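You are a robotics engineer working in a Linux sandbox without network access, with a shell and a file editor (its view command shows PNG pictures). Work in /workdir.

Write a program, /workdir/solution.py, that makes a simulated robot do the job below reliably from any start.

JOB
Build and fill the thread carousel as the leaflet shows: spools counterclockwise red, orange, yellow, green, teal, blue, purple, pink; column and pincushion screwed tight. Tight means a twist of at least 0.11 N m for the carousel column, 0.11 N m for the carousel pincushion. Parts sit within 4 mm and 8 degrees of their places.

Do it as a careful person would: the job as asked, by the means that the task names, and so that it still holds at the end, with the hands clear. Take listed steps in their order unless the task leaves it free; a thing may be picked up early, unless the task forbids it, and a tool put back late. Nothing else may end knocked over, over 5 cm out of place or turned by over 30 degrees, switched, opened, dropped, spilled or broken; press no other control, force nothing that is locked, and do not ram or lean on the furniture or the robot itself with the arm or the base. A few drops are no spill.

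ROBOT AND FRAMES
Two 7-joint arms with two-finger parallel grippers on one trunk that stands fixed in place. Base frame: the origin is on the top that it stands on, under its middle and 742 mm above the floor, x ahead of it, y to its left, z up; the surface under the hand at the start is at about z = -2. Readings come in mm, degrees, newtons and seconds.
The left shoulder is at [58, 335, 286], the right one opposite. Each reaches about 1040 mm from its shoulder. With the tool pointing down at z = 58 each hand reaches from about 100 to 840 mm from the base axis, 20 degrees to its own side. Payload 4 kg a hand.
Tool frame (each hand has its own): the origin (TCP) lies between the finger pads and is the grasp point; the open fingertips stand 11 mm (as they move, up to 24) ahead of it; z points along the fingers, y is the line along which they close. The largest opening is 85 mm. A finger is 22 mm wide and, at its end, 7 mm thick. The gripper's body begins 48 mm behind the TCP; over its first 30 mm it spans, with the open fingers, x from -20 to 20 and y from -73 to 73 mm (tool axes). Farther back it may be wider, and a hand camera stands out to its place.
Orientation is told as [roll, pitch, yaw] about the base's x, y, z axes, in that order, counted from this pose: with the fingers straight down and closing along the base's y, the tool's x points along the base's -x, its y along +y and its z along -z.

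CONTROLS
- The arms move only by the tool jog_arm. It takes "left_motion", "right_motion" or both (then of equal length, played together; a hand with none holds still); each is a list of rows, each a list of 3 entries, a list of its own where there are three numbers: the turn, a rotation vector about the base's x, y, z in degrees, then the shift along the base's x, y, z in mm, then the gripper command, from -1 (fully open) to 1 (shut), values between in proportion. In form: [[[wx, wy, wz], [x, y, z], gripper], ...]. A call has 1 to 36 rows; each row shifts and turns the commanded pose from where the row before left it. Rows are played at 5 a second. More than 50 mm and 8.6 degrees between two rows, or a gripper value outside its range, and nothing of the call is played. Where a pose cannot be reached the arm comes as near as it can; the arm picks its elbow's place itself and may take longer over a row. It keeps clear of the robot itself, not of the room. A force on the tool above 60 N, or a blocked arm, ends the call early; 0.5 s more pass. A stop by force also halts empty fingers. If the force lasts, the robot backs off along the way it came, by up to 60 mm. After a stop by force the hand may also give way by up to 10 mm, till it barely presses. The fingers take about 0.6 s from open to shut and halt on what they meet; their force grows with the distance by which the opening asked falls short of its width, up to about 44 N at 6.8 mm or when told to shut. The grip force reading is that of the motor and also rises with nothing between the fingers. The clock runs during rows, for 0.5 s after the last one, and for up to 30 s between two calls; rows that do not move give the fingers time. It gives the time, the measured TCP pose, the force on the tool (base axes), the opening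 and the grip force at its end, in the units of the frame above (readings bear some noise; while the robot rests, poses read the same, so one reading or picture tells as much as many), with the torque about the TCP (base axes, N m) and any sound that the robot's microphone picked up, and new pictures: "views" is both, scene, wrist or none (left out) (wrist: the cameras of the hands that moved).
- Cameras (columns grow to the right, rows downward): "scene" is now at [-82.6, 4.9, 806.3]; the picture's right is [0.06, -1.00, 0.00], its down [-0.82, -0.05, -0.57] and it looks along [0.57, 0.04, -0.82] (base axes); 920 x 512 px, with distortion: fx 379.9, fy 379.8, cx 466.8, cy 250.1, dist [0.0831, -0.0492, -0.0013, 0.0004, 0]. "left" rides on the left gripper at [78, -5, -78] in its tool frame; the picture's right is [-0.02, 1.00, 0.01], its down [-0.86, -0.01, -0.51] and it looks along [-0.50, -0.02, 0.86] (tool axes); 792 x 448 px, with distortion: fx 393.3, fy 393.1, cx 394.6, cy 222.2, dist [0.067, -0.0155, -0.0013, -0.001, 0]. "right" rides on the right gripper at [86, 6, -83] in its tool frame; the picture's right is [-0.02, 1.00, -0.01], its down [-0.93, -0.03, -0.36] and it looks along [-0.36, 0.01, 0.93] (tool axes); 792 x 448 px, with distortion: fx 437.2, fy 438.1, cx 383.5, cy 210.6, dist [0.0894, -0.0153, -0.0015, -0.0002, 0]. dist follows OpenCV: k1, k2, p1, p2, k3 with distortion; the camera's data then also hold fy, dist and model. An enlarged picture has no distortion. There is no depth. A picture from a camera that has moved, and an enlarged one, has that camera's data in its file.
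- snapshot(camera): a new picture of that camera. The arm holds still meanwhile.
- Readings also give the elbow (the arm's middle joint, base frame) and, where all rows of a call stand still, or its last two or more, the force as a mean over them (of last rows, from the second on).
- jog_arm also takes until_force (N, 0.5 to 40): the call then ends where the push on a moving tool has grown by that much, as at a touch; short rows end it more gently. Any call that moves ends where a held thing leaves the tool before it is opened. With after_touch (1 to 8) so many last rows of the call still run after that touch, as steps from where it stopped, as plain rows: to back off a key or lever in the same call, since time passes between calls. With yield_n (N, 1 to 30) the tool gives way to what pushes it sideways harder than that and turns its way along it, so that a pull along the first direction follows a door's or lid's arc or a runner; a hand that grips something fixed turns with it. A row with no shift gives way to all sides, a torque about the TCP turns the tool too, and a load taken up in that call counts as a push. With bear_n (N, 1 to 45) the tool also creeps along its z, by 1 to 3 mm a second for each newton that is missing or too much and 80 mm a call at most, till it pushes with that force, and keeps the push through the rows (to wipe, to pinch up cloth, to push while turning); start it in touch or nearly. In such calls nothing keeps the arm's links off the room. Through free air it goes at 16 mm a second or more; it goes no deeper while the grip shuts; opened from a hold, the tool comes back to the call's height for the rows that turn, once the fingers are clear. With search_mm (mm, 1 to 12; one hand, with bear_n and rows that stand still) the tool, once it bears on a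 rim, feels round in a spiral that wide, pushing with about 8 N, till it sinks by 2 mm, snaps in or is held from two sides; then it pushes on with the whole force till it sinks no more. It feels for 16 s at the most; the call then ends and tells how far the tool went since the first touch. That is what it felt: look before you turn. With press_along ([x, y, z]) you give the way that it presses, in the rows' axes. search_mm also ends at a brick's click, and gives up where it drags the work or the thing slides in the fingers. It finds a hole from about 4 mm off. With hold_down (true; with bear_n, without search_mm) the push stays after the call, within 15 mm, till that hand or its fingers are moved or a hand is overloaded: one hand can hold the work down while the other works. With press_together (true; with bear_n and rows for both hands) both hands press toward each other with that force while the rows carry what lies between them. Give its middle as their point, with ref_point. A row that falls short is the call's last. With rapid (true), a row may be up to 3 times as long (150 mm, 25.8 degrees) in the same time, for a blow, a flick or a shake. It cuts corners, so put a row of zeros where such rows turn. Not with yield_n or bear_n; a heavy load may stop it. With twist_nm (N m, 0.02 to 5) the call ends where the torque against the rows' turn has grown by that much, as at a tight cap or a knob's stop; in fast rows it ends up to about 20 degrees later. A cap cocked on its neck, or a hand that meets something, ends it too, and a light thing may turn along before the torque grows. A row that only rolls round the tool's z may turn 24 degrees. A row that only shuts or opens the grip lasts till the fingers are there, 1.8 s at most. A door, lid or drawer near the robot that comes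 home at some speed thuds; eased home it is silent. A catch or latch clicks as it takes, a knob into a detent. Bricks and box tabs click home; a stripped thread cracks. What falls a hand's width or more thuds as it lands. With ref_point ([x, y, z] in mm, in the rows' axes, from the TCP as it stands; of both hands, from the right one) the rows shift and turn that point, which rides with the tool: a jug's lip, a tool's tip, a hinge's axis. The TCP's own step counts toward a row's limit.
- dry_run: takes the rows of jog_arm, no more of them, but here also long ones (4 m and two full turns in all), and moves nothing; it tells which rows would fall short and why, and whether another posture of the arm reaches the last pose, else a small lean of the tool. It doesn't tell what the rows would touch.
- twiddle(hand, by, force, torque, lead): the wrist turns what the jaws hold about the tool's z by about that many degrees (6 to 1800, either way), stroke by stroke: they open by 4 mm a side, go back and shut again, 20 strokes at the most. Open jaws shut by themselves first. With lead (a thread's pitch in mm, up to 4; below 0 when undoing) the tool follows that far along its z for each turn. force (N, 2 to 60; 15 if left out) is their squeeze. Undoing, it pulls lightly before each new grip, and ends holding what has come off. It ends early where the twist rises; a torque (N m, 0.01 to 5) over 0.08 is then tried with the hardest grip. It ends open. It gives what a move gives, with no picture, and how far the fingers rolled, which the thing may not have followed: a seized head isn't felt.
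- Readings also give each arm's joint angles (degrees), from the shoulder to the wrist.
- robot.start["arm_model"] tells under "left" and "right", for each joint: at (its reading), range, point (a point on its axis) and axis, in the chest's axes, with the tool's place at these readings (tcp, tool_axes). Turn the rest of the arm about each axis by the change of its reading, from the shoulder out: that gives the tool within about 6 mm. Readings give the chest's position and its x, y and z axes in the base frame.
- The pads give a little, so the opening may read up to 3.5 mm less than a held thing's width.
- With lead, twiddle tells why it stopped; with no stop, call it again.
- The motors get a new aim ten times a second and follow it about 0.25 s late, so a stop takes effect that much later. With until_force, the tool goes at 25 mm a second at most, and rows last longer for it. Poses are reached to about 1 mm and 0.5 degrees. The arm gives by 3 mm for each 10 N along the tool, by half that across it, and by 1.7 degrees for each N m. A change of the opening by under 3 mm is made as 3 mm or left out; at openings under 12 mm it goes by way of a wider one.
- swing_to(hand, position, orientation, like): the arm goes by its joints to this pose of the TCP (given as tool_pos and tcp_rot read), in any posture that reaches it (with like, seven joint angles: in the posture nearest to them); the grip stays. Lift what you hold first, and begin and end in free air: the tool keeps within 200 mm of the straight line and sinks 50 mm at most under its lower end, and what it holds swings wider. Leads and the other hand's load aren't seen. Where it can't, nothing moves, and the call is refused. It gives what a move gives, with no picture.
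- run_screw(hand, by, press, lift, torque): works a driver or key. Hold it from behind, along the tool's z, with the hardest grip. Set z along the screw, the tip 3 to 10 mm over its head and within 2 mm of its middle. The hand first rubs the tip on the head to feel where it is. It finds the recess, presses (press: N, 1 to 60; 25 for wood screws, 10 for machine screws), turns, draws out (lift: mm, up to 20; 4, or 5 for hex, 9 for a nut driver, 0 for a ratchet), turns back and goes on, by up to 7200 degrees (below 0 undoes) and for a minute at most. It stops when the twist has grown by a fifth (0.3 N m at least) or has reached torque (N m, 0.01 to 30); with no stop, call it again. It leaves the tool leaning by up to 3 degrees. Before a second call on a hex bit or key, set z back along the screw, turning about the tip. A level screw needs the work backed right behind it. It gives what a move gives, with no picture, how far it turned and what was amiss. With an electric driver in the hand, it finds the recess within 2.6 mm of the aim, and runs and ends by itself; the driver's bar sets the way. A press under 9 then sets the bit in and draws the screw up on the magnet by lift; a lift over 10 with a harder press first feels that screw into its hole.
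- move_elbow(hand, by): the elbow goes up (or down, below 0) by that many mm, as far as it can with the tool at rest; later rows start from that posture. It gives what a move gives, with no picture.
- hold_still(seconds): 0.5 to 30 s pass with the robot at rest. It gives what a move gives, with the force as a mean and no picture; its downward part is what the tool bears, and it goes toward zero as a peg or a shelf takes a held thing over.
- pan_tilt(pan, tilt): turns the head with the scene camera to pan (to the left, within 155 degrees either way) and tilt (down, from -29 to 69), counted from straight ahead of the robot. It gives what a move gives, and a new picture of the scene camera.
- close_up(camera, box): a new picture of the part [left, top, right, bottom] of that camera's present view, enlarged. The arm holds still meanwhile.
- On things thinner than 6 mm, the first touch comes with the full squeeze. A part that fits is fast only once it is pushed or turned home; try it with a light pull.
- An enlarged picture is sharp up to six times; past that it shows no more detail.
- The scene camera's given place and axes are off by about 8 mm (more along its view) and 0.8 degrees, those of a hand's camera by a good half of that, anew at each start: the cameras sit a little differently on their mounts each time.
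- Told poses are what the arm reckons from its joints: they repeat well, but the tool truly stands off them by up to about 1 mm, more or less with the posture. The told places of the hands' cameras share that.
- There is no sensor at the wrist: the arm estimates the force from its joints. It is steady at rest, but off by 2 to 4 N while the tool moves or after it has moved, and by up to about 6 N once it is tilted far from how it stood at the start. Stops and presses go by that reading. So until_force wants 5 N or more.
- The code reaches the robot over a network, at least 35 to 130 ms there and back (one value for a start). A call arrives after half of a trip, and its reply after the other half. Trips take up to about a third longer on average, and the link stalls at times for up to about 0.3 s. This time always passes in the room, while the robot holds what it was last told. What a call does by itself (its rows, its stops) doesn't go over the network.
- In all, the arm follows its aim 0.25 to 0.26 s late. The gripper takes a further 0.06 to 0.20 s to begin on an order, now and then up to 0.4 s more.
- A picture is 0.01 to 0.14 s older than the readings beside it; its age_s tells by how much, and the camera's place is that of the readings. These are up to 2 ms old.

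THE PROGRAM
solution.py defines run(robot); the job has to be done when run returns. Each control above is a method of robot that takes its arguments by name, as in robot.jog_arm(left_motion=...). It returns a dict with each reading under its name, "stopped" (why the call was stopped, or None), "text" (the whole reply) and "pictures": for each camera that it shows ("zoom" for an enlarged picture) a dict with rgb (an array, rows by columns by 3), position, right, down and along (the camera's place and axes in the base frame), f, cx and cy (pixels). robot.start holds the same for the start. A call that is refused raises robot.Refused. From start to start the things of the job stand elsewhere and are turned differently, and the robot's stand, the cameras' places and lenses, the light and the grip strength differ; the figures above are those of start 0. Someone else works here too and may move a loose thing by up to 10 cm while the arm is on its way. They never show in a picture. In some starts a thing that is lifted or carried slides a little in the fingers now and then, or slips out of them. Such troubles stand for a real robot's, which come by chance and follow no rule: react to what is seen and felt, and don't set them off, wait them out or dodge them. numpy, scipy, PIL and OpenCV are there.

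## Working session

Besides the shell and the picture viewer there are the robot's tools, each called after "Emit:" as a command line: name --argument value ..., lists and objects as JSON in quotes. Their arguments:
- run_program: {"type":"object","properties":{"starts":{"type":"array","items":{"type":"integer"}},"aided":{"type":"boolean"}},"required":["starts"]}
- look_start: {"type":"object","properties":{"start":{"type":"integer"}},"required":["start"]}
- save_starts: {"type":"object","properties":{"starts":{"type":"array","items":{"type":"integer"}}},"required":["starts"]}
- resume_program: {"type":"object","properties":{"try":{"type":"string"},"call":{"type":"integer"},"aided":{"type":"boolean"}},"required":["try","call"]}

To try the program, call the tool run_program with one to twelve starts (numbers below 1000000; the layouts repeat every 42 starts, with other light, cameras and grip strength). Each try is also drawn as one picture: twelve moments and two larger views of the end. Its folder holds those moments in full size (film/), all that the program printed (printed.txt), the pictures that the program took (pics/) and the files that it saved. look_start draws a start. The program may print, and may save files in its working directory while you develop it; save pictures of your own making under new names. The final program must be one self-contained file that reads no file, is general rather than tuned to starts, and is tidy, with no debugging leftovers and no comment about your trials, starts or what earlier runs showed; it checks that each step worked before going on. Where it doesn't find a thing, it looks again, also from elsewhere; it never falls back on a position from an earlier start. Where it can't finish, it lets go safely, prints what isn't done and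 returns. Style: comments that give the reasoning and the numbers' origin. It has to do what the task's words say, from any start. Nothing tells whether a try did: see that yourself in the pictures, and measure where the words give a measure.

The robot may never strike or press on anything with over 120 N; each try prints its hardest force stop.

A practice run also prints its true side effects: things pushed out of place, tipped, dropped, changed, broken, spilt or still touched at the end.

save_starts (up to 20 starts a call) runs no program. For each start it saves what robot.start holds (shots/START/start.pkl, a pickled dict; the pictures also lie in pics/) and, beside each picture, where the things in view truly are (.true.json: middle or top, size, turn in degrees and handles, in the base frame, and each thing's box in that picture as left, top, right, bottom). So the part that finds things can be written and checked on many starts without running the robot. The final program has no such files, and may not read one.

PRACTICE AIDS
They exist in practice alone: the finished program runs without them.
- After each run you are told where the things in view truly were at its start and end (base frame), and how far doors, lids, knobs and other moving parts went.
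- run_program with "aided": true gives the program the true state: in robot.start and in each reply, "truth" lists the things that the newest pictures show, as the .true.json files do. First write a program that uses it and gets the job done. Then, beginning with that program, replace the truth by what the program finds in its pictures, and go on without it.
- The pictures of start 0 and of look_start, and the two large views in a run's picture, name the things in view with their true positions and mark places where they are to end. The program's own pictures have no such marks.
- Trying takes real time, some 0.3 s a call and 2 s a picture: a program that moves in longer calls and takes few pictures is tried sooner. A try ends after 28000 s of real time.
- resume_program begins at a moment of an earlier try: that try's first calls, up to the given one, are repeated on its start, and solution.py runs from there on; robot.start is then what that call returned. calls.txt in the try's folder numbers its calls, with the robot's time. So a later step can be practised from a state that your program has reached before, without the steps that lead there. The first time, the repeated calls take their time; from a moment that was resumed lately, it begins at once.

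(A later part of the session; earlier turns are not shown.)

```bash
cd /workdir && cat src/00_head* src/10_geometry* src/20_shapes* src/22_dims* src/30_vision*
```

```text
"""Builds and fills the thread carousel."""
import copy
import itertools

import cv2
import numpy as np
from scipy.optimize import least_squares, linear_sum_assignment
from scipy.spatial.transform import Rotation

DEBUG = False #DEV
def log(*a, level=1): print(*a) #DEV

# ---------------------------------------------------------------- geometry

UP = np.array([0.0, 0.0, 1.0])


def norm(v):
    return np.linalg.norm(v, axis=-1)


def unit(v):
    v = np.asarray(v, float)
    return v / np.maximum(norm(v), 1e-12)[..., None]


def level(degrees):
    """The level direction with this bearing."""
    a = np.radians(degrees)
    return np.stack([np.cos(a), np.sin(a), np.zeros_like(a)], -1)


def bearing(v):
    return np.degrees(np.arctan2(v[1], v[0]))


def wrap(degrees):
    return (degrees + 180.0) % 360.0 - 180.0


def turn(rotvec):
    """The rotation matrix of a rotation vector in degrees."""
    return cv2.Rodrigues(np.radians(np.asarray(rotvec, float)))[0]


def rotvec_of(matrix):
    return Rotation.from_matrix(matrix).as_rotvec(degrees=True)


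def angle(a, b):
    return np.degrees(np.arccos(np.clip(unit(a) @ unit(b), -1.0, 1.0)))


def swing(a, b):
    """The rotation vector of the least turn that takes direction a to b."""
    axis = np.cross(a, b)
    if norm(axis) < 1e-9:
        axis = np.cross(a, [0.6, 0.8, 0.0])
    return unit(axis) * angle(a, b)


class Pose:
    """A frame: its origin p, and its axes as the columns of R."""

    def __init__(self, p=(0.0, 0.0, 0.0), R=np.eye(3)):
        self.p = np.array(p, float)
        self.R = R

    def __matmul__(self, other):
        R = self.R @ other.R
        # Squaring the axes up keeps rounding errors from growing along chains of poses.
        return Pose(self.out(other.p), 1.5 * R - 0.5 * R @ R.T @ R)

    def inverse(self):
        return Pose(-self.p @ self.R, self.R.T)

    def out(self, points):
        return np.asarray(points) @ self.R.T + self.p

    def into(self, points):
        return (np.asarray(points) - self.p) @ self.R

    def shifted(self, by):
        return Pose(self.p + by, self.R)

    def turned(self, rotvec, about):
        R = turn(rotvec)
        return Pose(about + R @ (self.p - about), R @ self.R)

    def spun(self, degrees):
        return Pose(self.p, self.R @ turn(UP * degrees))

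    @property
    def axis(self):
        return self.R[:, 2]

    @property
    def tilt(self):
        return angle(self.axis, UP)


# ---------------------------------------------------------------- the parts

class Shape:
    """A part made of turned bodies, in its own frame (z up its axis, 0 at its foot).

    A profile lists (radius, height) from the foot's inside, outwards, up and in again.
    A third number weighs how plainly that rim shows as a line (1 if left out).
    `pegs` are further bodies, each as (x, y, profile).
    """

    def __init__(self, name, profile, pegs=(), period=0, reversible=False):
        self.name, self.profile, self.pegs = name, profile, list(pegs)
        self.period, self.reversible = period, reversible
        rims, walls = [], []
        for x, y, points in [(0.0, 0.0, profile), *pegs]:
            rz = np.array([p[:2] for p in points], float)
            normals = unit(np.diff(rz, axis=0)[:, ::-1] * [1, -1])
            below, above = np.vstack([normals[:1], normals]), np.vstack([normals, normals[-1:]])
            rims += [(x, y, *p[:2], (*p, 1.0)[2], *a, *b) for p, a, b in zip(points, below, above)]
            walls += [(x, y, *a, *b) for a, b in zip(rz, np.roll(rz, -1, 0))]
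        self.rims, self.walls = np.array(rims), np.array(walls)
        self.radius, self.height = self.rims[:, 2].max(), self.rims[:, 3].max()
        self.middle = UP * self.height / 2
        self.reach = np.hypot(self.radius, self.height / 2)
        self.skin = self._skin(3.0 if self.radius < 30 else 5.0)
        self.line_length = 2.0 * self.outline(np.array([200.0, 0.0, 400.0]), 2.0)[2].sum()

    def carrying(self, loads):
        """This shape together with others, each given with the place of its foot."""
        bodies = [(x, y, [(r, height + z, *weight) for r, height, *weight in shape.profile])
                  for shape, (x, y, z) in loads]
        return Shape(self.name, self.profile, self.pegs + bodies, self.period)

    def _skin(self, step):
        """Points all over the surface, for clearances."""
        points = []
        for x, y, r0, z0, r1, z1 in self.walls:
            count = int(np.ceil(np.hypot(r1 - r0, z1 - z0) / step))
            for share in np.arange(count) / max(count, 1):
                r, z = r0 + share * (r1 - r0), z0 + share * (z1 - z0)
                around = np.linspace(0, 360, int(2 * np.pi * r / step) + 3, endpoint=False)
                points.append(level(around) * r + [x, y, z])
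        return np.vstack(points)

    def hides(self, points, eye):
        """Which of the points (own frame) this shape hides from the eye: rays against cones."""
        x, y, r0, z0, r1, z1 = self.walls.T
        ray = eye - points
        px, py, pz = points[:, :1] - x, points[:, 1:2] - y, points[:, 2:]
        dz = np.where(np.abs(ray[:, 2:]) < 1e-3, 1e-3, ray[:, 2:])
        # At the share s of a wall's length, the ray is at the wall's height for t = t0 + s t1.
        t0, t1 = (z0 - pz) / dz, (z1 - z0) / dz
        ax, ay, bx, by = px + t0 * ray[:, :1], py + t0 * ray[:, 1:2], t1 * ray[:, :1], t1 * ray[:, 1:2]
        a = bx * bx + by * by - (r1 - r0) ** 2
        b = ax * bx + ay * by - r0 * (r1 - r0)
        square = b * b - a * (ax * ax + ay * ay - r0 * r0)
        root, a = np.sqrt(np.maximum(square, 0)), np.where(np.abs(a) < 1e-9, 1e-9, a)
        hidden = False
        for s in ((-b + root) / a, (-b - root) / a):
            t = t0 + s * t1
            hidden = hidden | (square > 0) & (s >= 0) & (s <= 1) & (t > 0) & (t < 1)
        return hidden.any(1)

    def outline(self, eye, step):
        """The lines seen from the eye (own frame), as points, tangents and weights."""
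        rims = self.rims[self.rims[:, 2] > 0]
        counts = np.maximum(6, 2 * np.pi * rims[:, 2] / step).astype(int)
        x, y, r, z, weight, ar, az, br, bz = np.repeat(rims, counts, 0).T
        out = level(np.concatenate([np.arange(n) * 360.0 / n for n in counts]))
        points = [out * r[:, None] + np.c_[x, y, z]]
        tangents = [out[:, [1, 0, 2]] * [-1, 1, 0]]
        below, above = out * ar[:, None] + UP * az[:, None], out * br[:, None] + UP * bz[:, None]
        normals = [unit(below + above)]
        # Even a smooth rim shows where the surface turns away from the eye.
        fold = (below * (eye - points[0])).sum(1) * (above * (eye - points[0])).sum(1) < 0
        weights = [np.maximum(weight, 0.6 * fold)]
        # A wall shows as the two lines along which the sight grazes it.
        x, y, r0, z0, r1, z1 = self.walls[self.walls[:, 5] - self.walls[:, 3] > 1.5].T
        slope = (r1 - r0) / (z1 - z0)
        cosine = (r0 + slope * (eye[2] - z0)) / (np.hypot(eye[0] - x, eye[1] - y) + 1e-9)
        counts = np.where(np.abs(cosine) < 0.9, np.round((z1 - z0) * norm(unit(eye)[:2]) / step), 0)
        i = np.repeat(np.arange(len(x)), counts.astype(int))
        rise = (np.arange(len(i)) - np.searchsorted(i, i) + 0.5) / counts[i] * (z1 - z0)[i]
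        for side in (-1, 1):
            out = level(np.degrees(np.arctan2(eye[1] - y, eye[0] - x)[i] + side * np.arccos(cosine[i])))
            points.append(out * (r0[i] + slope[i] * rise)[:, None] + np.c_[x[i], y[i], z0[i] + rise])
            tangents.append(unit(out * slope[i, None] + UP))
            normals.append(out)
            weights.append(np.ones(len(i)))
        points, tangents, normals, weights = map(np.concatenate, (points, tangents, normals, weights))
        seen = weights > 0
        seen[seen] = ~self.hides((points + 0.05 * normals)[seen], eye)
        return points[seen], tangents[seen], weights[seen]

    def lowest(self, R):
        """The height of the lowest point over the origin, when turned by R."""
        x, y, r, z = self.rims[:, :4].T
        return np.min(np.c_[x, y, z] @ R[2] - r * np.hypot(R[2, 0], R[2, 1]))


class Wire:
    """A thing known by its straight edges, given as chains of corners."""

    period = 360

    def __init__(self, name, *chains):
        self.name = name
        self.edges = np.array([pair for chain in chains for pair in zip(chain, chain[1:])], float)
        self.middle = self.edges.mean((0, 1))
        self.reach = norm(self.edges - self.middle).max()
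        self.skin = self.outline(None, 3.0)[0]

    def outline(self, eye, step):
        lines = [np.linspace(a, b, int(norm(b - a) / step) + 2) for a, b in self.edges]
        tangents = np.concatenate([unit(np.gradient(line, axis=0)) for line in lines])
        return np.concatenate(lines), tangents, np.ones(len(tangents))


class Slab(Wire):
    """A level rectangle with a border. It hides what stands low behind it."""

    def __init__(self, name, half, border):
        signs = np.array([(1, 1), (-1, 1), (-1, -1), (1, -1), (1, 1)])
        super().__init__(name, *(np.c_[signs * (half - inset), np.zeros(5)] for inset in (0, border)))
        self.half, self.radius, self.height = half, self.reach, 0.0

    def hides(self, points, eye):
        crossing = points + (eye - points) * points[:, 2:] / (points[:, 2:] - eye[2])
        return (points[:, 2] < -2) & (np.abs(crossing[:, :2]) < self.half).all(1)


def circle_of(profile, radius, bearings):
    return [(*(level(b) * radius)[:2], profile) for b in bearings]


def stud(top):
    """The end of a 10 mm spindle: 12 mm of M8 thread, both steps chamfered."""
    return [(5, top - 13, 0.5), (4, top - 12, 0.5), (3.9, top - 1.2, 0.5), (3, top), (0, top)]


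# Sizes in mm, measured on the parts with calibrated hand cameras.
BORE = 5.3
BASE = Shape("base", [(0, 0), (70, 0, 0.3), (70, 10), (66, 14, 0), (58, 15), (54, 20), (5, 20, 0.3), *stud(75)])
RING = Shape("bearing ring", [(BORE, 0, 0.5), (16, 0, 0.5), (17, 1), (17, 11), (16, 12, 0.5), (BORE, 12)],
             reversible=True)
LARGE = Shape("large turntable",
              [(BORE, 0, 0.3), (89, 0, 0), (90, 1, 0.4), (90, 7), (89, 8, 0.6), (20, 8, 0.2), (18, 10, 0),
               (18, 29), (17, 30, 0.6), (BORE, 30, 2)],
              circle_of([(2.9, 8, 0.4), (2.9, 38.8, 0.7), (1.75, 40, 0.7), (0, 40)], 68, range(0, 360, 45)),
              period=45)
SPOOL = Shape("spool", [(3.3, 0), (4.55, -0.1), (12.4, -0.1), (15, 0, 0.7), (15.5, 1, 0.4), (15.5, 3, 0.7),
                        (14.4, 4.6, 0.5), (14.4, 39.4, 0.5), (15.5, 41, 0.7), (15.5, 43, 0.4), (15, 44, 0.7),
                        (12.4, 44.1), (4.55, 44.1), (3.3, 44)], reversible=True)
COLUMN = Shape("column", [(4, 0), (12, 0, 0.3), (13, 1, 0.7), (13, 18, 0.1), (11.3, 20, 0), (13, 22, 0.5),
                          (13, 49), (12, 50, 0.7), (5, 50, 0.5), *stud(106)])
SMALL = Shape("small turntable",
              [(BORE, 0, 0.3), (59, 0, 0), (60, 1, 0.4), (60, 7), (59, 8, 0.6), (20, 8, 0.2), (18, 10, 0),
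               (18, 27), (17, 28, 0.6), (BORE, 28, 2)],
              circle_of([(2.7, 8, 0.4), (2.7, 24, 0.7), (1.7, 25, 0.7), (0, 25)], 44, (0, 120, 240))
              + circle_of([(6.2, 8, 0.4), (6.2, 22), (4.2, 24, 0.7), (0, 24)], 44, (60, 180, 300)),
              period=120)
BOBBIN = Shape("bobbin", [(3, 0), (10.5, 0), (10.5, 1, 0.5), (9.7, 1, 0.4), (9.7, 11, 0.4), (10.5, 11, 0.5),
                          (10.5, 12), (3, 12)], reversible=True)
THIMBLE = Shape("thimble", [(7, 0), (10.1, 0, 0.7), (10.2, 2.2, 0.7), (9.4, 2.8, 0), (9, 17.1, 0),
                            (7.45, 20.8, 0.7), (0, 22)])
COLLAR = Shape("collar", [(BORE, 0), (10, 0, 0.7), (11, 1), (11, 15), (10, 16, 0.7), (BORE, 16)], reversible=True)
CUSHION = Shape("pincushion", [(4, 0), (21.2, 0, 0.3), (22.2, 1), (22.2, 15, 0.7), (21.2, 16, 0.5), (19, 16, 0),
                               (23.9, 22.5, 0), (22.4, 29, 0), (16.8, 34, 0), (9, 36.2, 0), (0, 36.2)])
# The heights of the faces that are wide enough for a fallen part to stay on.
TOPS = {BASE: 20, LARGE: 8, SPOOL: 44, SMALL: 8}

# The mat lies on the table; its grey field has a border of 6 mm.
MAT_HALF, MAT_THICKNESS = np.array([145.0, 380.0]), 10.0
MAT = Slab("mat", MAT_HALF, 6.0)
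# The leaflet leans back by 30 degrees on its easel; the origin is under its lower edge.
EASEL_HALF, EASEL_HEIGHT = 212.0, 266.0
EASEL = Wire("easel", [(0, 212, 4), (-152, 212, 266), (-152, -212, 266), (0, -212, 4), (0, 212, 4)],
             [(-80, 212, 3), (-192, 212, 3), (-192, -212, 3), (-80, -212, 3)])

# ---------------------------------------------------------------- seeing

FAINT = 0.015  # slope of log brightness per pixel that just stands out from the grain


class Picture:
    """An enlarged picture: a plain pinhole view from the pose `eye` (right, down, along)."""

    def __init__(self, data, error=Pose()):
        self.rgb = data["rgb"]
        self.f, self.centre = data["f"], np.array([data["cx"], data["cy"]])
        self.size = np.array(self.rgb.shape[1::-1])
        self.told = camera_pose(data)
        self.eye = self.told @ error
        self.covered = np.zeros(self.rgb.shape[:2], np.uint8)
        self._tones, self._strokes = {}, {}

    def project(self, points):
        q = self.eye.into(points)
        return q[..., :2] / np.maximum(q[..., 2:], 1.0) * self.f + self.centre

    def ray(self, pixels):
        q = (np.asarray(pixels) - self.centre) / self.f
        return q @ self.eye.R[:, :2].T + self.eye.axis

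    def on_level(self, pixels, z):
        ray = self.ray(pixels)
        return self.eye.p + ray * (z - self.eye.p[2]) / ray[..., 2:]

    def scale(self, point):
        """Pixels to the millimetre at that point."""
        return self.f / max(self.eye.into(point)[2], 1.0)

    def shows(self, pixels):
        inside = ((pixels > 3) & (pixels < self.size - 4)).all(-1)
        u, v = np.clip(pixels, 0, self.size - 1).astype(int).T
        return inside & (self.covered[v, u] == 0)

    def sees(self, points, parts):
        """Which of the points are in the picture, and not hidden by these parts."""
        seen = self.shows(self.project(points))
        for part in parts:
            seen[seen] = ~part.shape.hides(part.pose.into(points[seen]), part.pose.into(self.eye.p))
        return seen

    def cover(self, points):
        """Marks what lies behind a convex body with these corners as not to be used."""
        hull = cv2.convexHull(np.clip(self.project(points), -2e4, 2e4).astype(np.int32))
        cv2.fillConvexPoly(self.covered, hull, 1)

    def without(self, parts):
        """A copy in which the lines of these parts are not to be used, so that only what else is there counts."""
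        rest = copy.copy(self)
        rest.covered, rest._strokes = self.covered.copy(), {}
        for part in parts:
            if self.eye.into(part.middle)[2] > part.shape.reach:
                others = [other for other in in_line(self, part.shape, part.pose, parts) if other is not part]
                for pixel in trace(self, part.shape, part.pose, 2.0, others)[1].round().astype(int).tolist():
                    cv2.circle(rest.covered, pixel, int(1.5 + 0.8 * self.scale(part.middle)), 1, -1)
        return rest

    def smoothed(self, shrink):
        """Log brightness, so that an edge counts the same in the shade as in the light."""
        return np.log(cv2.GaussianBlur(self.rgb.astype(np.float32), (0, 0), 0.5 * shrink + 0.3) + 30.0)

    def tones(self, shrink):
        if shrink not in self._tones:
            self._tones[shrink] = self.smoothed(shrink)
        return self._tones[shrink]

    def strokes(self, shrink, faint=FAINT):
        """Edge directions as doubled angles, of length 1 on a clear edge, on a coarser grid."""
        if (shrink, faint) not in self._strokes:
            tones = self.smoothed(shrink)[::shrink, ::shrink]
            gx, gy = (cv2.Scharr(tones, -1, *d) / 32 for d in ((1, 0), (0, 1)))
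            field = np.dstack([(gx * gx - gy * gy).mean(2), 2 * (gx * gy).mean(2)])
            field /= (gx * gx + gy * gy).mean(2)[..., None] + shrink * faint ** 2
            field[self.covered[::shrink, ::shrink] > 0] = 0
            self._strokes[shrink, faint] = field
        return self._strokes[shrink, faint]


def camera_pose(data):
    axes = np.array([data["right"], data["down"], data["along"]]).T
    return Pose(data["position"], Rotation.from_matrix(axes).as_matrix())


def trace(picture, shape, pose, spacing, others=()):
    """The shape's lines in the picture: own points, pixels, normals and weights."""
    step = spacing / picture.scale(pose.out(shape.middle))
    own, tangents, weights = shape.outline(pose.into(picture.eye.p), step)
    points = pose.out(own)
    pixels = picture.project(points)
    along = picture.project(pose.out(own + 0.01 * step * tangents)) - pixels
    seen = picture.sees(points, others)
    weights = weights * np.minimum(norm(along) / (0.01 * spacing), 1.0)
    return own[seen], pixels[seen], unit(along[seen, ::-1] * [1, -1]), weights[seen]


def in_line(picture, shape, pose, others):
    """Those of the others that may hide some of the shape."""
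    eye, middle = picture.eye.p, pose.out(shape.middle)
    sight = middle + unit(eye - middle) * np.arange(0, min(norm(eye - middle), 300), 5.0)[:, None]
    return [other for other in others if other.distance(sight).min() < shape.reach]


def edges_across(picture, pixels, normals, span):
    """Up to five edges on each normal within `span` pixels: their offsets and how sure (0..1)."""
    shrink = max(1, int(span / 10))
    offsets = np.arange(-int(span / shrink) - 2, int(span / shrink) + 3) * shrink
    tangents = normals[:, ::-1] * [1, -1]
    line = pixels[:, None] + offsets[:, None] * normals[:, None]
    left, mid, right = (
        cv2.remap(picture.tones(shrink), (line + k * shrink * tangents[:, None]).astype(np.float32),
                  None, cv2.INTER_LINEAR, borderMode=cv2.BORDER_REPLICATE) for k in (-1.5, 0, 1.5))
    mean = (left + mid + right) / 3
    across = (((mean[:, 2:] - mean[:, :-2]) / 2) ** 2).mean(2)
    along = (((right - left)[:, 1:-1] / 3) ** 2).mean(2)
    slope = np.sqrt(across)
    a, b, c = slope[:, :-2], slope[:, 1:-1], slope[:, 2:]
    sure = (across / (across + 8 * along + FAINT ** 2))[:, 1:-1] ** 2 * ((b > a) & (b >= c))
    where = offsets[2:-2] + shrink * np.clip((c - a) / (2 * (2 * b - a - c) + 1e-9), -0.5, 0.5)
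    best = np.argsort(-sure / (1 + np.abs(where) / span), 1)[:, :5]
    return np.take_along_axis(where, best, 1), np.take_along_axis(sure, best, 1)


class Fit:
    """A pose found in pictures. `score` is the share of the shape's lines that lie on edges,
    `length` how much line was in view (mm), and `matches` holds the matched points
    with their normals, their places along these, the trust in them and their weights."""

    def __init__(self, shape, pose, score=0.0, length=0.0, matches=()):
        self.shape, self.pose, self.score, self.length, self.matches = shape, pose, score, length, matches

    @property
    def pin_score(self):
        """The score of a turntable's pins and their loads alone: all that is over the disc and outside the hub."""
        if not self.matches:
            return 0.0
        own, _, _, trust, weights = self.matches
        pins = (own[:, 2] > 8.5) & (norm(own[:, :2]) > 28)
        return trust[pins].sum() / (weights[pins].sum() + 5)


def refine(pictures, shape, pose, slack=2.0, tilt=20.0, height=20.0, others=(), prior=None):
    """Draws the shape's lines onto the edges of the pictures, from up to `slack` mm away.

    `tilt` (degrees) and `height` (mm) tell how far the pose is expected to differ in these
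    from `prior`, which is the starting pose unless given.
    """
    prior = prior or pose
    stiffness = np.diag(1 / np.array([tilt, tilt, 30.0, 30.0, 30.0, height]) ** 2)
    finest = max(picture.scale(pose.out(shape.middle)) for picture in pictures)
    hiding = [in_line(picture, shape, pose, others) for picture in pictures]
    rounds = max(2, int(np.log2(max(slack * finest, 1.0))) + 1)
    for blur in np.geomspace(slack, 1.0 / finest, rounds).tolist() + [1.0 / finest]:
        middle = pose.out(shape.middle)
        found = []
        for picture, others in zip(pictures, hiding):
            scale = picture.scale(middle)
            spacing = np.clip(scale * shape.reach / 30, 3.0, 8.0)
            own, pixels, normals, weights = trace(picture, shape, pose, spacing, others)
            if len(own) < 12:
                continue
            width = max(blur * scale, 1.0)
            points = pose.out(own)
            q = picture.eye.into(points)
            pull = np.c_[normals, -(normals * q[:, :2]).sum(1) / q[:, 2]] * picture.f / q[:, 2:]
            pull = pull @ picture.eye.R.T
            jacobian = np.c_[np.radians(np.cross(points - middle, pull)), pull]
            found.append((jacobian, *edges_across(picture, pixels, normals, 2.5 * width), weights,
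                          np.full(len(own), width), weights * spacing / scale,
                          own, normals, (pixels * normals).sum(1)))
        if not found:
            return Fit(shape, pose)
        jacobian, offsets, sure, weights, widths, lengths, own, normals, places = map(np.concatenate, zip(*found))
        drift = np.r_[swing(prior.axis, pose.axis), middle - prior.out(shape.middle)]
        step = np.zeros(6)
        for narrowing in (1.0, 1.0, 0.85, 0.85, 0.7, 0.7):
            width = np.maximum(widths * narrowing, 1.0)
            near = sure * np.exp(-0.5 * ((offsets - (jacobian @ step)[:, None]) / width[:, None]) ** 2)
            aim = (near * offsets).sum(1) / (near.sum(1) + 1e-9)
            trust = weights * near.max(1)
            # Neighbouring points share their errors, so a point counts as a tenth of a measurement.
            weighted = jacobian.T * (0.1 * trust / width ** 2)
            step = np.linalg.solve(weighted @ jacobian + stiffness, weighted @ aim - stiffness @ drift)
        if not shape.period:
            step[:3] -= pose.axis * (step[:3] @ pose.axis)
        pose = pose.turned(step[:3], middle).shifted(step[3:])
    # Matches count only if they run in several directions: a table's edge fits one side of anything.
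    score = min(trust.sum(), 3 * np.sqrt(abs(np.linalg.det((normals.T * trust) @ normals)))) / weights.sum()
    return Fit(shape, pose, score, lengths.sum(), (own, normals, places + aim, trust, weights))


def sweep(picture, shape, pose, span, grain, others=()):
    """Slides the shape's lines over the picture by up to `span` mm, in steps of about
    `grain` mm. Gives the map of their agreement with its edges, and its step in pixels."""
    scale = picture.scale(pose.out(shape.middle))
    shrink = max(1, int(round(scale * grain)))
    reach = int(span * scale / shrink) + 1
    _, pixels, normals, weights = trace(picture, shape, pose, 1.5 * shrink, others)
    if len(pixels) < 12:
        return np.zeros((1, 1)), shrink
    cells = np.round(pixels / shrink).astype(int)
    low, high = cells.min(0), cells.max(0) + 1
    stencil = np.zeros((*(high - low)[::-1], 2), np.float32)
    nx, ny = normals.T
    np.add.at(stencil, tuple((cells - low).T[::-1]), np.c_[nx * nx - ny * ny, 2 * nx * ny] * weights[:, None])
    field = cv2.copyMakeBorder(picture.strokes(shrink), *[reach + 1] * 4, cv2.BORDER_CONSTANT)
    window = field[low[1] + 1:high[1] + 2 * reach + 1, low[0] + 1:high[0] + 2 * reach + 1]
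    return cv2.matchTemplate(window, stencil, cv2.TM_CCORR) / weights.sum(), shrink


def slide(picture, shape, pose, span, grain=1.0, others=()):
    """The best agreement of a sweep, and the pose, at the same height, that has it."""
    agreement, shrink = sweep(picture, shape, pose, span, grain, others)
    _, best, _, cell = cv2.minMaxLoc(agreement)
    middle = pose.out(shape.middle)
    pixel = picture.project(middle) + (np.array(cell) - len(agreement) // 2) * shrink
    return best, pose.shifted(picture.on_level(pixel, middle[2]) - middle)


def locate(pictures, shape, guesses, span, grain=1.5, best=3, others=(), **priors):
    """The best fit from these guesses, each up to `span` mm off; they are sifted in the first picture."""
    hiding = in_line(pictures[0], shape, guesses[0], others)
    tries = sorted((slide(pictures[0], shape, guess, span, grain, hiding) for guess in guesses), key=lambda t: -t[0])
    fits = [refine(pictures, shape, pose, 2 * grain, others=others, **priors) for _, pose in tries[:best]]
    return max(fits, key=lambda fit: fit.score)


def calibrate(sightings, error, leeway):
    """Finds a camera's mounting error from fits of things at known places.

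    `sightings` lists (picture, fit, place). All places may be off together by about `leeway` mm.
    Gives the error, that shift, and the worst picture's mean miss in mm.
    """
    def misses(x):
        for picture, fit, place in sightings:
            picture.eye = picture.told @ Pose(x[:3], turn(x[3:6]))
            own, normals, places, trust, _ = fit.matches
            pixels = picture.project(place.out(own) + x[6:])
            yield ((pixels * normals).sum(1) - places) * np.sqrt(trust) / picture.scale(place.p)

    # The cameras sit within about 8 mm and 0.8 degrees of their told poses.
    spread = np.repeat([8.0, 0.8, leeway], 3)
    start = np.r_[error.p, rotvec_of(error.R), 0, 0, 0]
    x = least_squares(lambda x: np.concatenate([*misses(x), 0.5 * x / spread]), start, loss="soft_l1").x
    return Pose(x[:3], turn(x[3:6])), x[6:], max(np.abs(miss).mean() for miss in misses(x))
```

```bash
cd /workdir && cat src/40_robot* src/50_bench*
```

```text
# ---------------------------------------------------------------- the robot

class Trouble(Exception):
    """A step did not work out; the job takes stock and tries again."""


DOWN = np.diag([-1.0, 1.0, -1.0])         # the tool's axes at roll = pitch = yaw = 0
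UPPER_ARM, FOREARM, HAND = 421, 314, 310  # mm between the joints, from robot.start["arm_model"]
HOME_JOINTS = [-27, 11, 0, 95, 0, 74, 27]   # either arm at its home pose, with the elbow up
WIDEST = 85.0
PITCH = 1.25                              # mm; both threads are M8
TIGHT, TIGHTEN = 0.11, 0.2                # N m: what the job asks, and that with twice the reading's noise
TOUCH = 9.0                               # N; the force reading wanders by up to 4 N in a move


def attitude(yaw, back=UP):
    """The tool's axes at this yaw, with the wrist in the direction `back` from the fingers."""
    return turn(swing(UP, back)) @ turn(UP * yaw) @ DOWN


def lean_and_yaw(R):
    lean = swing(UP, -R[:, 2])
    return lean, bearing((turn(-lean) @ R @ DOWN)[:, 0])


def tip_reach(opening):
    """How far the fingertips stand ahead of the TCP: they swing on 57.5 mm links, from 11 to 24 mm."""
    return np.sqrt(57.5 ** 2 - (opening / 2 - 5.7) ** 2) - 33.0


def finger_boxes(opening):
    """Both fingers as boxes (low and high corner, tool frame): the pad, then its rib and links in steps."""
    inner, tip = opening / 2, tip_reach(opening)
    steps = [(11, 8, 0, 38), (8, 15, 4, 14), (11, 21, 14, 25), (14, 27, 25, 36), (20, 33, 36, 55)]
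    boxes = [[(-x, inner, tip - far), (x, inner + thick, tip - near)] for x, thick, near, far in steps]
    boxes = np.array(boxes + [[(-20, 8, -95), (20, 75, tip - 55)]], float)
    mirrored = boxes.copy()
    mirrored[:, :, 1] = -boxes[:, ::-1, 1]
    return np.concatenate([boxes, mirrored])


# The palm, the gripper's body, the wrist, and the housings on its two sides, each with some mm to spare.
HAND_BOXES = np.array([[(-20, -40, -64), (20, 40, -48)], [(-40, -45, -140), (40, 45, -62)],
                       [(-52, -52, -360), (52, 52, -125)], [(-74, -24, -140), (-35, 24, -80)],
                       [(30, -50, -178), (90, 50, -128)]], float)


def corners(boxes):
    choice = np.array(list(itertools.product((0, 1), repeat=3)))
    return np.reshape(boxes, (-1, 2, 3))[:, choice, [0, 1, 2]].reshape(-1, 3)


class Camera:
    """Takes enlarged pictures. `error` leads from its told pose to its true one."""

    def __init__(self, robot, name):
        self.robot, self.name = robot, name
        self.lens = robot.start["pictures"][name]
        self.size = np.array(self.lens["rgb"].shape[1::-1])
        self.told = camera_pose(self.lens)
        self.error = Pose()

    def shoot(self, points):
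        """A picture just wide enough for these points, enlarged six times at most."""
        q = (self.told @ self.error).into(points)
        flat = np.clip(q[:, :2] / np.maximum(q[:, 2:], 1.0), -1.3, 1.3)
        r2 = np.minimum((flat ** 2).sum(1, keepdims=True), 1.5)
        k1, k2 = self.lens["dist"][:2]
        pixels = flat * (1 + k1 * r2 + k2 * r2 ** 2) * self.lens["f"] + [self.lens["cx"], self.lens["cy"]]
        low, high = np.clip(pixels.min(0), 0, self.size), np.clip(pixels.max(0), 0, self.size)
        half = self.size / 2 * np.clip(((high - low) / self.size).max(), 1 / 6, 1.0)
        centre = np.clip((low + high) / 2, half, self.size - half)
        box = np.r_[centre - half, centre + half].round(2).tolist()
        return Picture(self.robot.close_up(camera=self.name, box=box)["pictures"]["zoom"], self.error)


def ball(centre, radius):
    return centre + radius * unit([d for d in itertools.product((-1, 0, 1), repeat=3) if any(d)])


class Arm:
    """One arm with its gripper and camera. `aim` is the commanded pose, `tool` the measured one.
    `load` is the part in the fingers, if any, and `held` its pose in the tool frame."""

    def __init__(self, robot, side):
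        self.robot, self.side = robot, side
        self.home = Pose([400, 500 if side == "left" else -500, 300], attitude(180))
        model = robot.start["arm_model"][side]
        self.shoulder = np.add(robot.start["chest position"], model["point"][1])
        self.other_arm = np.linspace(self.shoulder, self.home.p, 8)[:, :2] * [1, -1]  # parked, seen from above
        self.roll_sign = np.sign(np.dot(model["axis"][6], model["tool_axes"][2]))
        self.camera = Camera(robot, side)
        self.mount, self.load, self.held = Pose(), None, Pose()
        self.read(robot.start)
        self.mount = self.tool.inverse() @ camera_pose(self.camera.lens)
        self.read(robot.start)
        self.aim, self.grip = self.tool, -1.0

    def read(self, reply):
        def get(name):
            return np.array(reply[f"{self.side}_{name}"], float)
        self.tool = Pose(get("tool_pos"), Rotation.from_euler("xyz", get("tcp_rot"), degrees=True).as_matrix() @ DOWN)
        self.opening, self.force, self.torque = float(get("opening")), get("wrist_force"), get("torque")
        self.joints, self.elbow = get("joint angles"), get("elbow")
        self.camera.told = self.tool @ self.mount
        if self.load:
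            self.load.pose = self.tool @ self.held
        return reply

    @property
    def eye(self):
        """The camera's true pose in the tool frame."""
        return self.mount @ self.camera.error

    def boxes(self, opening):
        camera = [[(35, self.eye.p[1] - 20, -128), self.eye.p + [24, 20, 9]]]
        return np.concatenate([finger_boxes(opening), HAND_BOXES, camera])

    def posture(self, tool):
        """Elbow, wrist, wrist bend and wrist twist (joints 6 and 7) with the elbow straight up."""
        wrist = tool.p - HAND * tool.axis
        span = min(norm(wrist - self.shoulder), UPPER_ARM + FOREARM - 0.1)
        out = unit(wrist - self.shoulder)
        foot = (span ** 2 + UPPER_ARM ** 2 - FOREARM ** 2) / (2 * span)
        elbow = self.shoulder + foot * out + np.sqrt(max(UPPER_ARM ** 2 - foot ** 2, 0)) * unit(UP - out * out[2])
        forearm = unit(wrist - elbow)
        return elbow, wrist, angle(forearm, tool.axis), bearing(forearm @ tool.R)

    def stretch(self, tool):
        """How far the wrist is from the ends of its reach (735 mm at most) and from the other arm:
        1 or more is comfortable, 0 the limit."""
        wrist = tool.p - HAND * tool.axis
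        span = norm(wrist - self.shoulder)
        return min((725 - span) / 25, (span - 230) / 50, (norm(self.other_arm - wrist[:2]).min() - 150) / 40)

    def ease(self, tool):
        """The same for all of the arm: the wrist bends by 117 degrees at most; it and the forearm twist by 175."""
        elbow, wrist, bend, twist = self.posture(tool)
        sideways = angle(np.cross(elbow - self.shoulder, wrist - elbow), np.cross(wrist - elbow, tool.axis))
        return min(self.stretch(tool), (112 - bend) / 10, (bend - 15) / 15,
                   (160 - abs(twist)) / 25, (135 - sideways) / 25)

    def strain(self, tool):
        """Ranks poses: low for those that are comfortable and near the present one."""
        return abs(self.posture(tool)[3] - self.posture(self.aim)[3]) / 150 - min(self.ease(tool), 1.5)

    def way(self, start, end, stride=40.0):
        """Poses from one to the other, a row apart, turning the way that the wrist allows."""
        (lean0, yaw0), (lean1, yaw1) = lean_and_yaw(start.R), lean_and_yaw(end.R)
        free = self.posture(end)[3] - self.posture(start)[3]
        free += bearing(end.p - self.shoulder) - bearing(start.p - self.shoulder)
        spin = free + wrap(yaw1 - yaw0 - free)
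        # The pace swells and fades (1.4 times the mean at most); a row may turn 8.6 degrees.
        count = int(1.4 * max(norm(end.p - start.p) / stride, np.hypot(spin, 1.5 * norm(lean1 - lean0)) / 7.5)) + 1
        time = np.arange(1, count + 1) / count
        return [Pose(start.p + s * (end.p - start.p),
                     turn(lean0 + s * (lean1 - lean0)) @ turn(UP * (yaw0 + s * spin)) @ DOWN)
                for s in time - 0.4 * np.sin(2 * np.pi * time) / (2 * np.pi)]

    def play(self, poses, **options):
        """Plays the poses as rows. Tells whether they all ran, with no stop and none out of reach."""
        for first in range(0, len(poses), 36):
            chunk = poses[first:first + 36]
            rows = [[rotvec_of(b.R @ a.R.T).tolist(), (b.p - a.p).tolist(), self.grip]
                    for a, b in zip([self.aim] + chunk, chunk)]
            self.reply = self.read(self.robot.jog_arm(**{f"{self.side}_motion": rows}, **options))
            self.aim = chunk[-1]
            if self.load and self.opening < span(self.load.shape, self.held) - 7:
                lost, self.load, self.aim = self.load, None, self.tool
                raise Trouble(f"the {lost} slipped out of the fingers")
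            short = self.reply["stopped"] or "out of reach" in self.reply["text"]
            if short:
                self.aim = self.tool
                return False
        return True

    def go(self, *targets, stride=40.0, **options):
        poses = []
        for target in targets:
            poses += self.way(poses[-1] if poses else self.aim, target, stride)
        return self.play(poses, **options)

    def move(self, *targets, stride=40.0):
        """A move through free air, ending at rest so that pictures agree with the readings."""
        arrived = self.go(*targets, targets[-1], stride=stride)
        if arrived and norm(self.tool.p - self.aim.p) > 2.5:
            log(f"LAG {self.tool.p - self.aim.p} {self.joints}") #DEV
            arrived = self.play([self.aim] * 4)
            log(f"LAG {self.tool.p - self.aim.p} {self.force}") #DEV
        # Rows are relative, and stops reset the commanded pose, so the readings keep `aim` from drifting.
        miss = self.tool.p - self.aim.p
        self.aim = self.aim.turned(0.4 * rotvec_of(self.tool.R @ self.aim.R.T), self.aim.p).shifted(0.4 * miss)
        if not arrived or norm(miss) > 6:
            raise Trouble(f"the {self.side} hand did not get to {targets[-1].p.round()}")

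    def feel(self, target, slow=0.0):
        """A straight move that ends at a touch; gives how far short the tool stayed. Its first `slow` mm
        and its last few are crept, as a stop comes a quarter of a second late. By then a part
        may have slipped over the chamfer that it touched, so the move goes on as long as it gains."""
        way = unit(target.p - self.aim.p)
        short = (target.p - self.aim.p) @ way
        for _ in range(4):
            marks = [0.0]
            while marks[-1] < short:
                marks.append(marks[-1] + (4.5 if slow <= marks[-1] < short - 7 else 1.5))
            free = self.play([target.shifted(-way * max(short - mark, 0)) for mark in marks], until_force=TOUCH)
            before, short, slow = short, (target.p - self.tool.p) @ way, 7.0
            if not free:
                self.aim = target.shifted(-way * short)
            if free or short < 2 or before - short < 2:
                break
        return short

    def trim(self, target):
        """Comes down to the target in three steps, taking out the millimetre by which the joints stick."""
        for share in (1 / 3, 1 / 2, 1):
            miss = target.p - self.tool.p
            self.play([Pose(self.aim.p + miss * [0.8, 0.8, share], target.R)])

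    def jaws(self, opening):
        self.grip = float(np.clip(1 - 2 * opening / WIDEST, -1, 1))
        self.play([self.aim] * 2)

    def roll(self, degrees):
        """Turns the hand about its own axis, which takes the last joint alone."""
        count = int(abs(degrees) / 8) + 2
        self.play([self.aim.spun(degrees * i / count) for i in range(1, count + 1)])

    def twiddle(self, degrees):
        """Turns a screwed part in (or out, below 0) until it is tight or has turned that far.
        Gives how far the fingers rolled; they end open and turned as they began."""
        rolled, way, wrist = 0.0, float(np.sign(degrees)), self.joints[6]
        for _ in range(5):  # a call lasts a minute, or two and a half turns, at most
            reply = self.read(self.robot.twiddle(hand=self.side, by=way * min(abs(degrees) - rolled, 1800),
                                                 force=10, torque=TIGHTEN, lead=way * PITCH))
            rolled += abs(reply["fingers rolled"])
            log(f"   twiddle {rolled} {reply['stopped']} at {self.tool.p} j7 {self.joints[6]}", level=2) #DEV
            if reply["stopped"] or rolled > abs(degrees) - 30:
                break
        self.aim = self.tool
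        self.jaws(HOLDS[self.load.shape][0] + 10)
        self.roll(self.roll_sign * (wrist - self.joints[6]))
        log(f"   wrist {wrist} {self.joints[6]}", level=2) #DEV
        return rolled

    def twist(self, degrees):
        """The twist that the part between the fingers withstands when they turn on it. The reading's
        offset stays put while the arm rests, so the twist is what vanishes when they let go."""
        opening = self.opening
        self.roll(-degrees)
        self.jaws(0)
        self.roll(degrees)
        held = self.torque[2]
        self.jaws(opening)
        log(f"   twist {held - self.torque[2]:.2f}", level=2) #DEV
        return held - self.torque[2]

    def raise_elbow(self):
        """The elbow drifts sideways over many moves; up is where `posture` expects it."""
        elbow = self.posture(self.tool)[0]
        if norm(elbow - self.elbow) > 90:
            self.read(self.robot.move_elbow(hand=self.side, by=float(elbow[2] - self.elbow[2] + 5)))

    def loosen(self):
        """Takes wrist and elbow away from the ends of their joints, with the fingers staying where they are."""
        if abs(self.joints[6]) > 150:
            self.roll(-self.roll_sign * np.sign(self.joints[6]) * 40)
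        self.raise_elbow()

    def unwind(self):
        """Swings to the home posture, which has all joints far from their ends. It wants free air."""
        if self.joints[5] < 0:
            # A wrist that is bent the wrong way swings back only where it is almost straight.
            straight = Pose(self.shoulder + [580, 0, 90], attitude(180, [-0.77, 0, 0.64]))
            self.swing_to(straight, self.joints.tolist())
            self.swing_to(straight, HOME_JOINTS)
        self.swing_to(self.home, HOME_JOINTS)

    def swing_to(self, tool, like):
        orientation = Rotation.from_matrix(tool.R @ DOWN).as_euler("xyz", degrees=True).tolist()
        self.read(self.robot.swing_to(hand=self.side, position=tool.p.tolist(), orientation=orientation, like=like))
        log("SWING", self.tool.p, self.joints) #DEV
        self.aim = self.tool

    def go_home(self, *by_way_of):
        self.move(*by_way_of, self.home)
        if np.abs(self.joints - HOME_JOINTS).max() > 50:
            self.unwind()

    def view(self, point, distance, twist=0.0, back=UP):
        """The tool pose that puts the point in the middle of the picture, at that distance."""
        R = attitude(bearing(point - self.shoulder) + 180 + twist, back)
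        return Pose(point - R @ self.eye.out(UP * distance), R)

    def shoot(self, points):
        picture = self.camera.shoot(points)
        for box in finger_boxes(self.opening):
            if box[0, 2] > -90:
                picture.cover(self.tool.out(corners(box + [[-0.7], [0.7]])))
        return picture


# ---------------------------------------------------------------- the bench

class Part:
    def __init__(self, shape, pose, colour=None):
        self.shape, self.pose, self.colour = shape, pose, colour

    def __str__(self):
        return f"{self.colour} {self.shape.name}" if self.colour else self.shape.name

    @property
    def middle(self):
        return self.pose.out(self.shape.middle)

    @property
    def skin(self):
        return self.pose.out(self.shape.skin)

    @property
    def lowest(self):
        return self.pose.p[2] + self.shape.lowest(self.pose.R)

    def distance(self, points):
        """How far the points are from the cylinder round this part; below 0 inside it."""
        own = self.pose.into(points) - self.shape.middle
        return outside(np.stack([norm(own[..., :2]) - self.shape.radius,
                                 np.abs(own[..., 2]) - self.shape.height / 2], -1))


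def outside(excess):
    """The signed distance from a box, given by how much each coordinate lies beyond it."""
    return norm(np.maximum(excess, 0)) + np.minimum(excess.max(-1), 0)


def clearance(tool, boxes, parts, least=30.0):
    """The least distance of the hand from these parts, if it is under `least`."""
    centres, halves = boxes.mean(1), np.ptp(boxes, axis=1) / 2
    for part in parts:
        near = outside(np.abs(tool.into(part.middle) - centres) - halves) < part.shape.reach + least
        if least > -3 and near.any():
            points = tool.into(part.skin)
            low, high = boxes[near, 0].min(0) - least, boxes[near, 1].max(0) + least
            points = points[((points > low) & (points < high)).all(1)]
            least = outside(np.abs(points[:, None] - centres[near]) - halves[near]).min(initial=least)
    return least


def gap(part, parts, least=30.0):
    """The least distance of one part from these others, if it is under `least`."""
    near = [other for other in parts if part.distance(other.middle) < other.shape.reach + least]
    return min([least] + [max(part.distance(other.skin).min(), other.distance(part.skin).min()) for other in near])


class Bench:
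    """What is known of the work place. `built` is the carousel so far, base first.
    `loose` is None until the other parts have been looked for. `missed` lists parts that seemed
    to be there but did not stand a close look, and `balked` the tool poses of grasps that failed."""

    def __init__(self, mat, easel, base):
        self.mat, self.easel, self.built, self.loose = mat, easel, [base], None
        self.missed, self.balked = [], []

    @property
    def parts(self):
        return self.built + (self.loose or [])

    def besides(self, *parts):
        return [part for part in self.parts if part not in parts]

    def off_mat(self, points):
        return outside(np.abs(self.mat.pose.into(points)[..., :2]) - MAT_HALF)

    def floor(self, points):
        """The height of the mat or the table under the points. The mat's edge is known to 1.5 mm."""
        return self.mat.pose.p[2] - MAT_THICKNESS * (self.off_mat(points) > 1.5)

    def raised(self, part):
        """Whether the part lies on another one."""
        return bool(part.lowest > self.mat.pose.p[2] + 5)

    def sunk(self, part):
        """Whether the part would be inside the mat, as when the mat's corner is taken for it."""
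        return ((self.off_mat(part.skin) < -4) & (part.skin[:, 2] < self.mat.pose.p[2] - 5)).any()

    def levels(self, part):
        """The heights on which a part that was seen about here may rest. On the carousel, hub and pins may prop it up."""
        return part.lowest + np.arange(0, 22, 7) if self.raised(part) else set(self.floor(ball(part.middle, 30)))

    def off_easel(self, points):
        x, y, z = np.moveaxis(self.easel.pose.into(points), -1, 0)
        return outside(np.stack([0.866 * x + 0.5 * z - 3, np.abs(y) - EASEL_HALF, z - EASEL_HEIGHT], -1))

    def headroom(self, points):
        """The least distance of the points from mat, table and easel, and from parts not yet seen."""
        unseen = COLUMN.height if self.loose is None else 0.0
        return min((points[:, 2] - self.floor(points)).min() - unseen, self.off_easel(points).min() - 3)

    def room(self, tool, boxes):
        """The least distance of the hand from mat, table and easel."""
        return clearance(tool, boxes, [self.mat, self.easel], min(30.0, self.headroom(tool.out(corners(boxes)))))

    def orient(self, part, before=None):
        """Of two like ends, the top is the upper one. On a lying part it is the one that
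        was the top `before`, or else the outer one, as on a part that toppled off the mat."""
        axis = part.pose.axis
        hint = axis @ before.axis if before else self.off_mat(part.middle + axis) - self.off_mat(part.middle)
        if part.shape.reversible and axis[2] + 0.4 * hint < 0:
            part.pose = part.pose @ Pose(UP * part.shape.height, DOWN)

    def cells(self):
        """The mat and the table round it in six overlapping boxes, each by its corners."""
        return [self.mat.pose.out(corners(np.array([[x - 135, y - 195, -10], [x + 135, y + 195, 20]])))
                for y in (310, 0, -310) for x in (-95, 105)]
```

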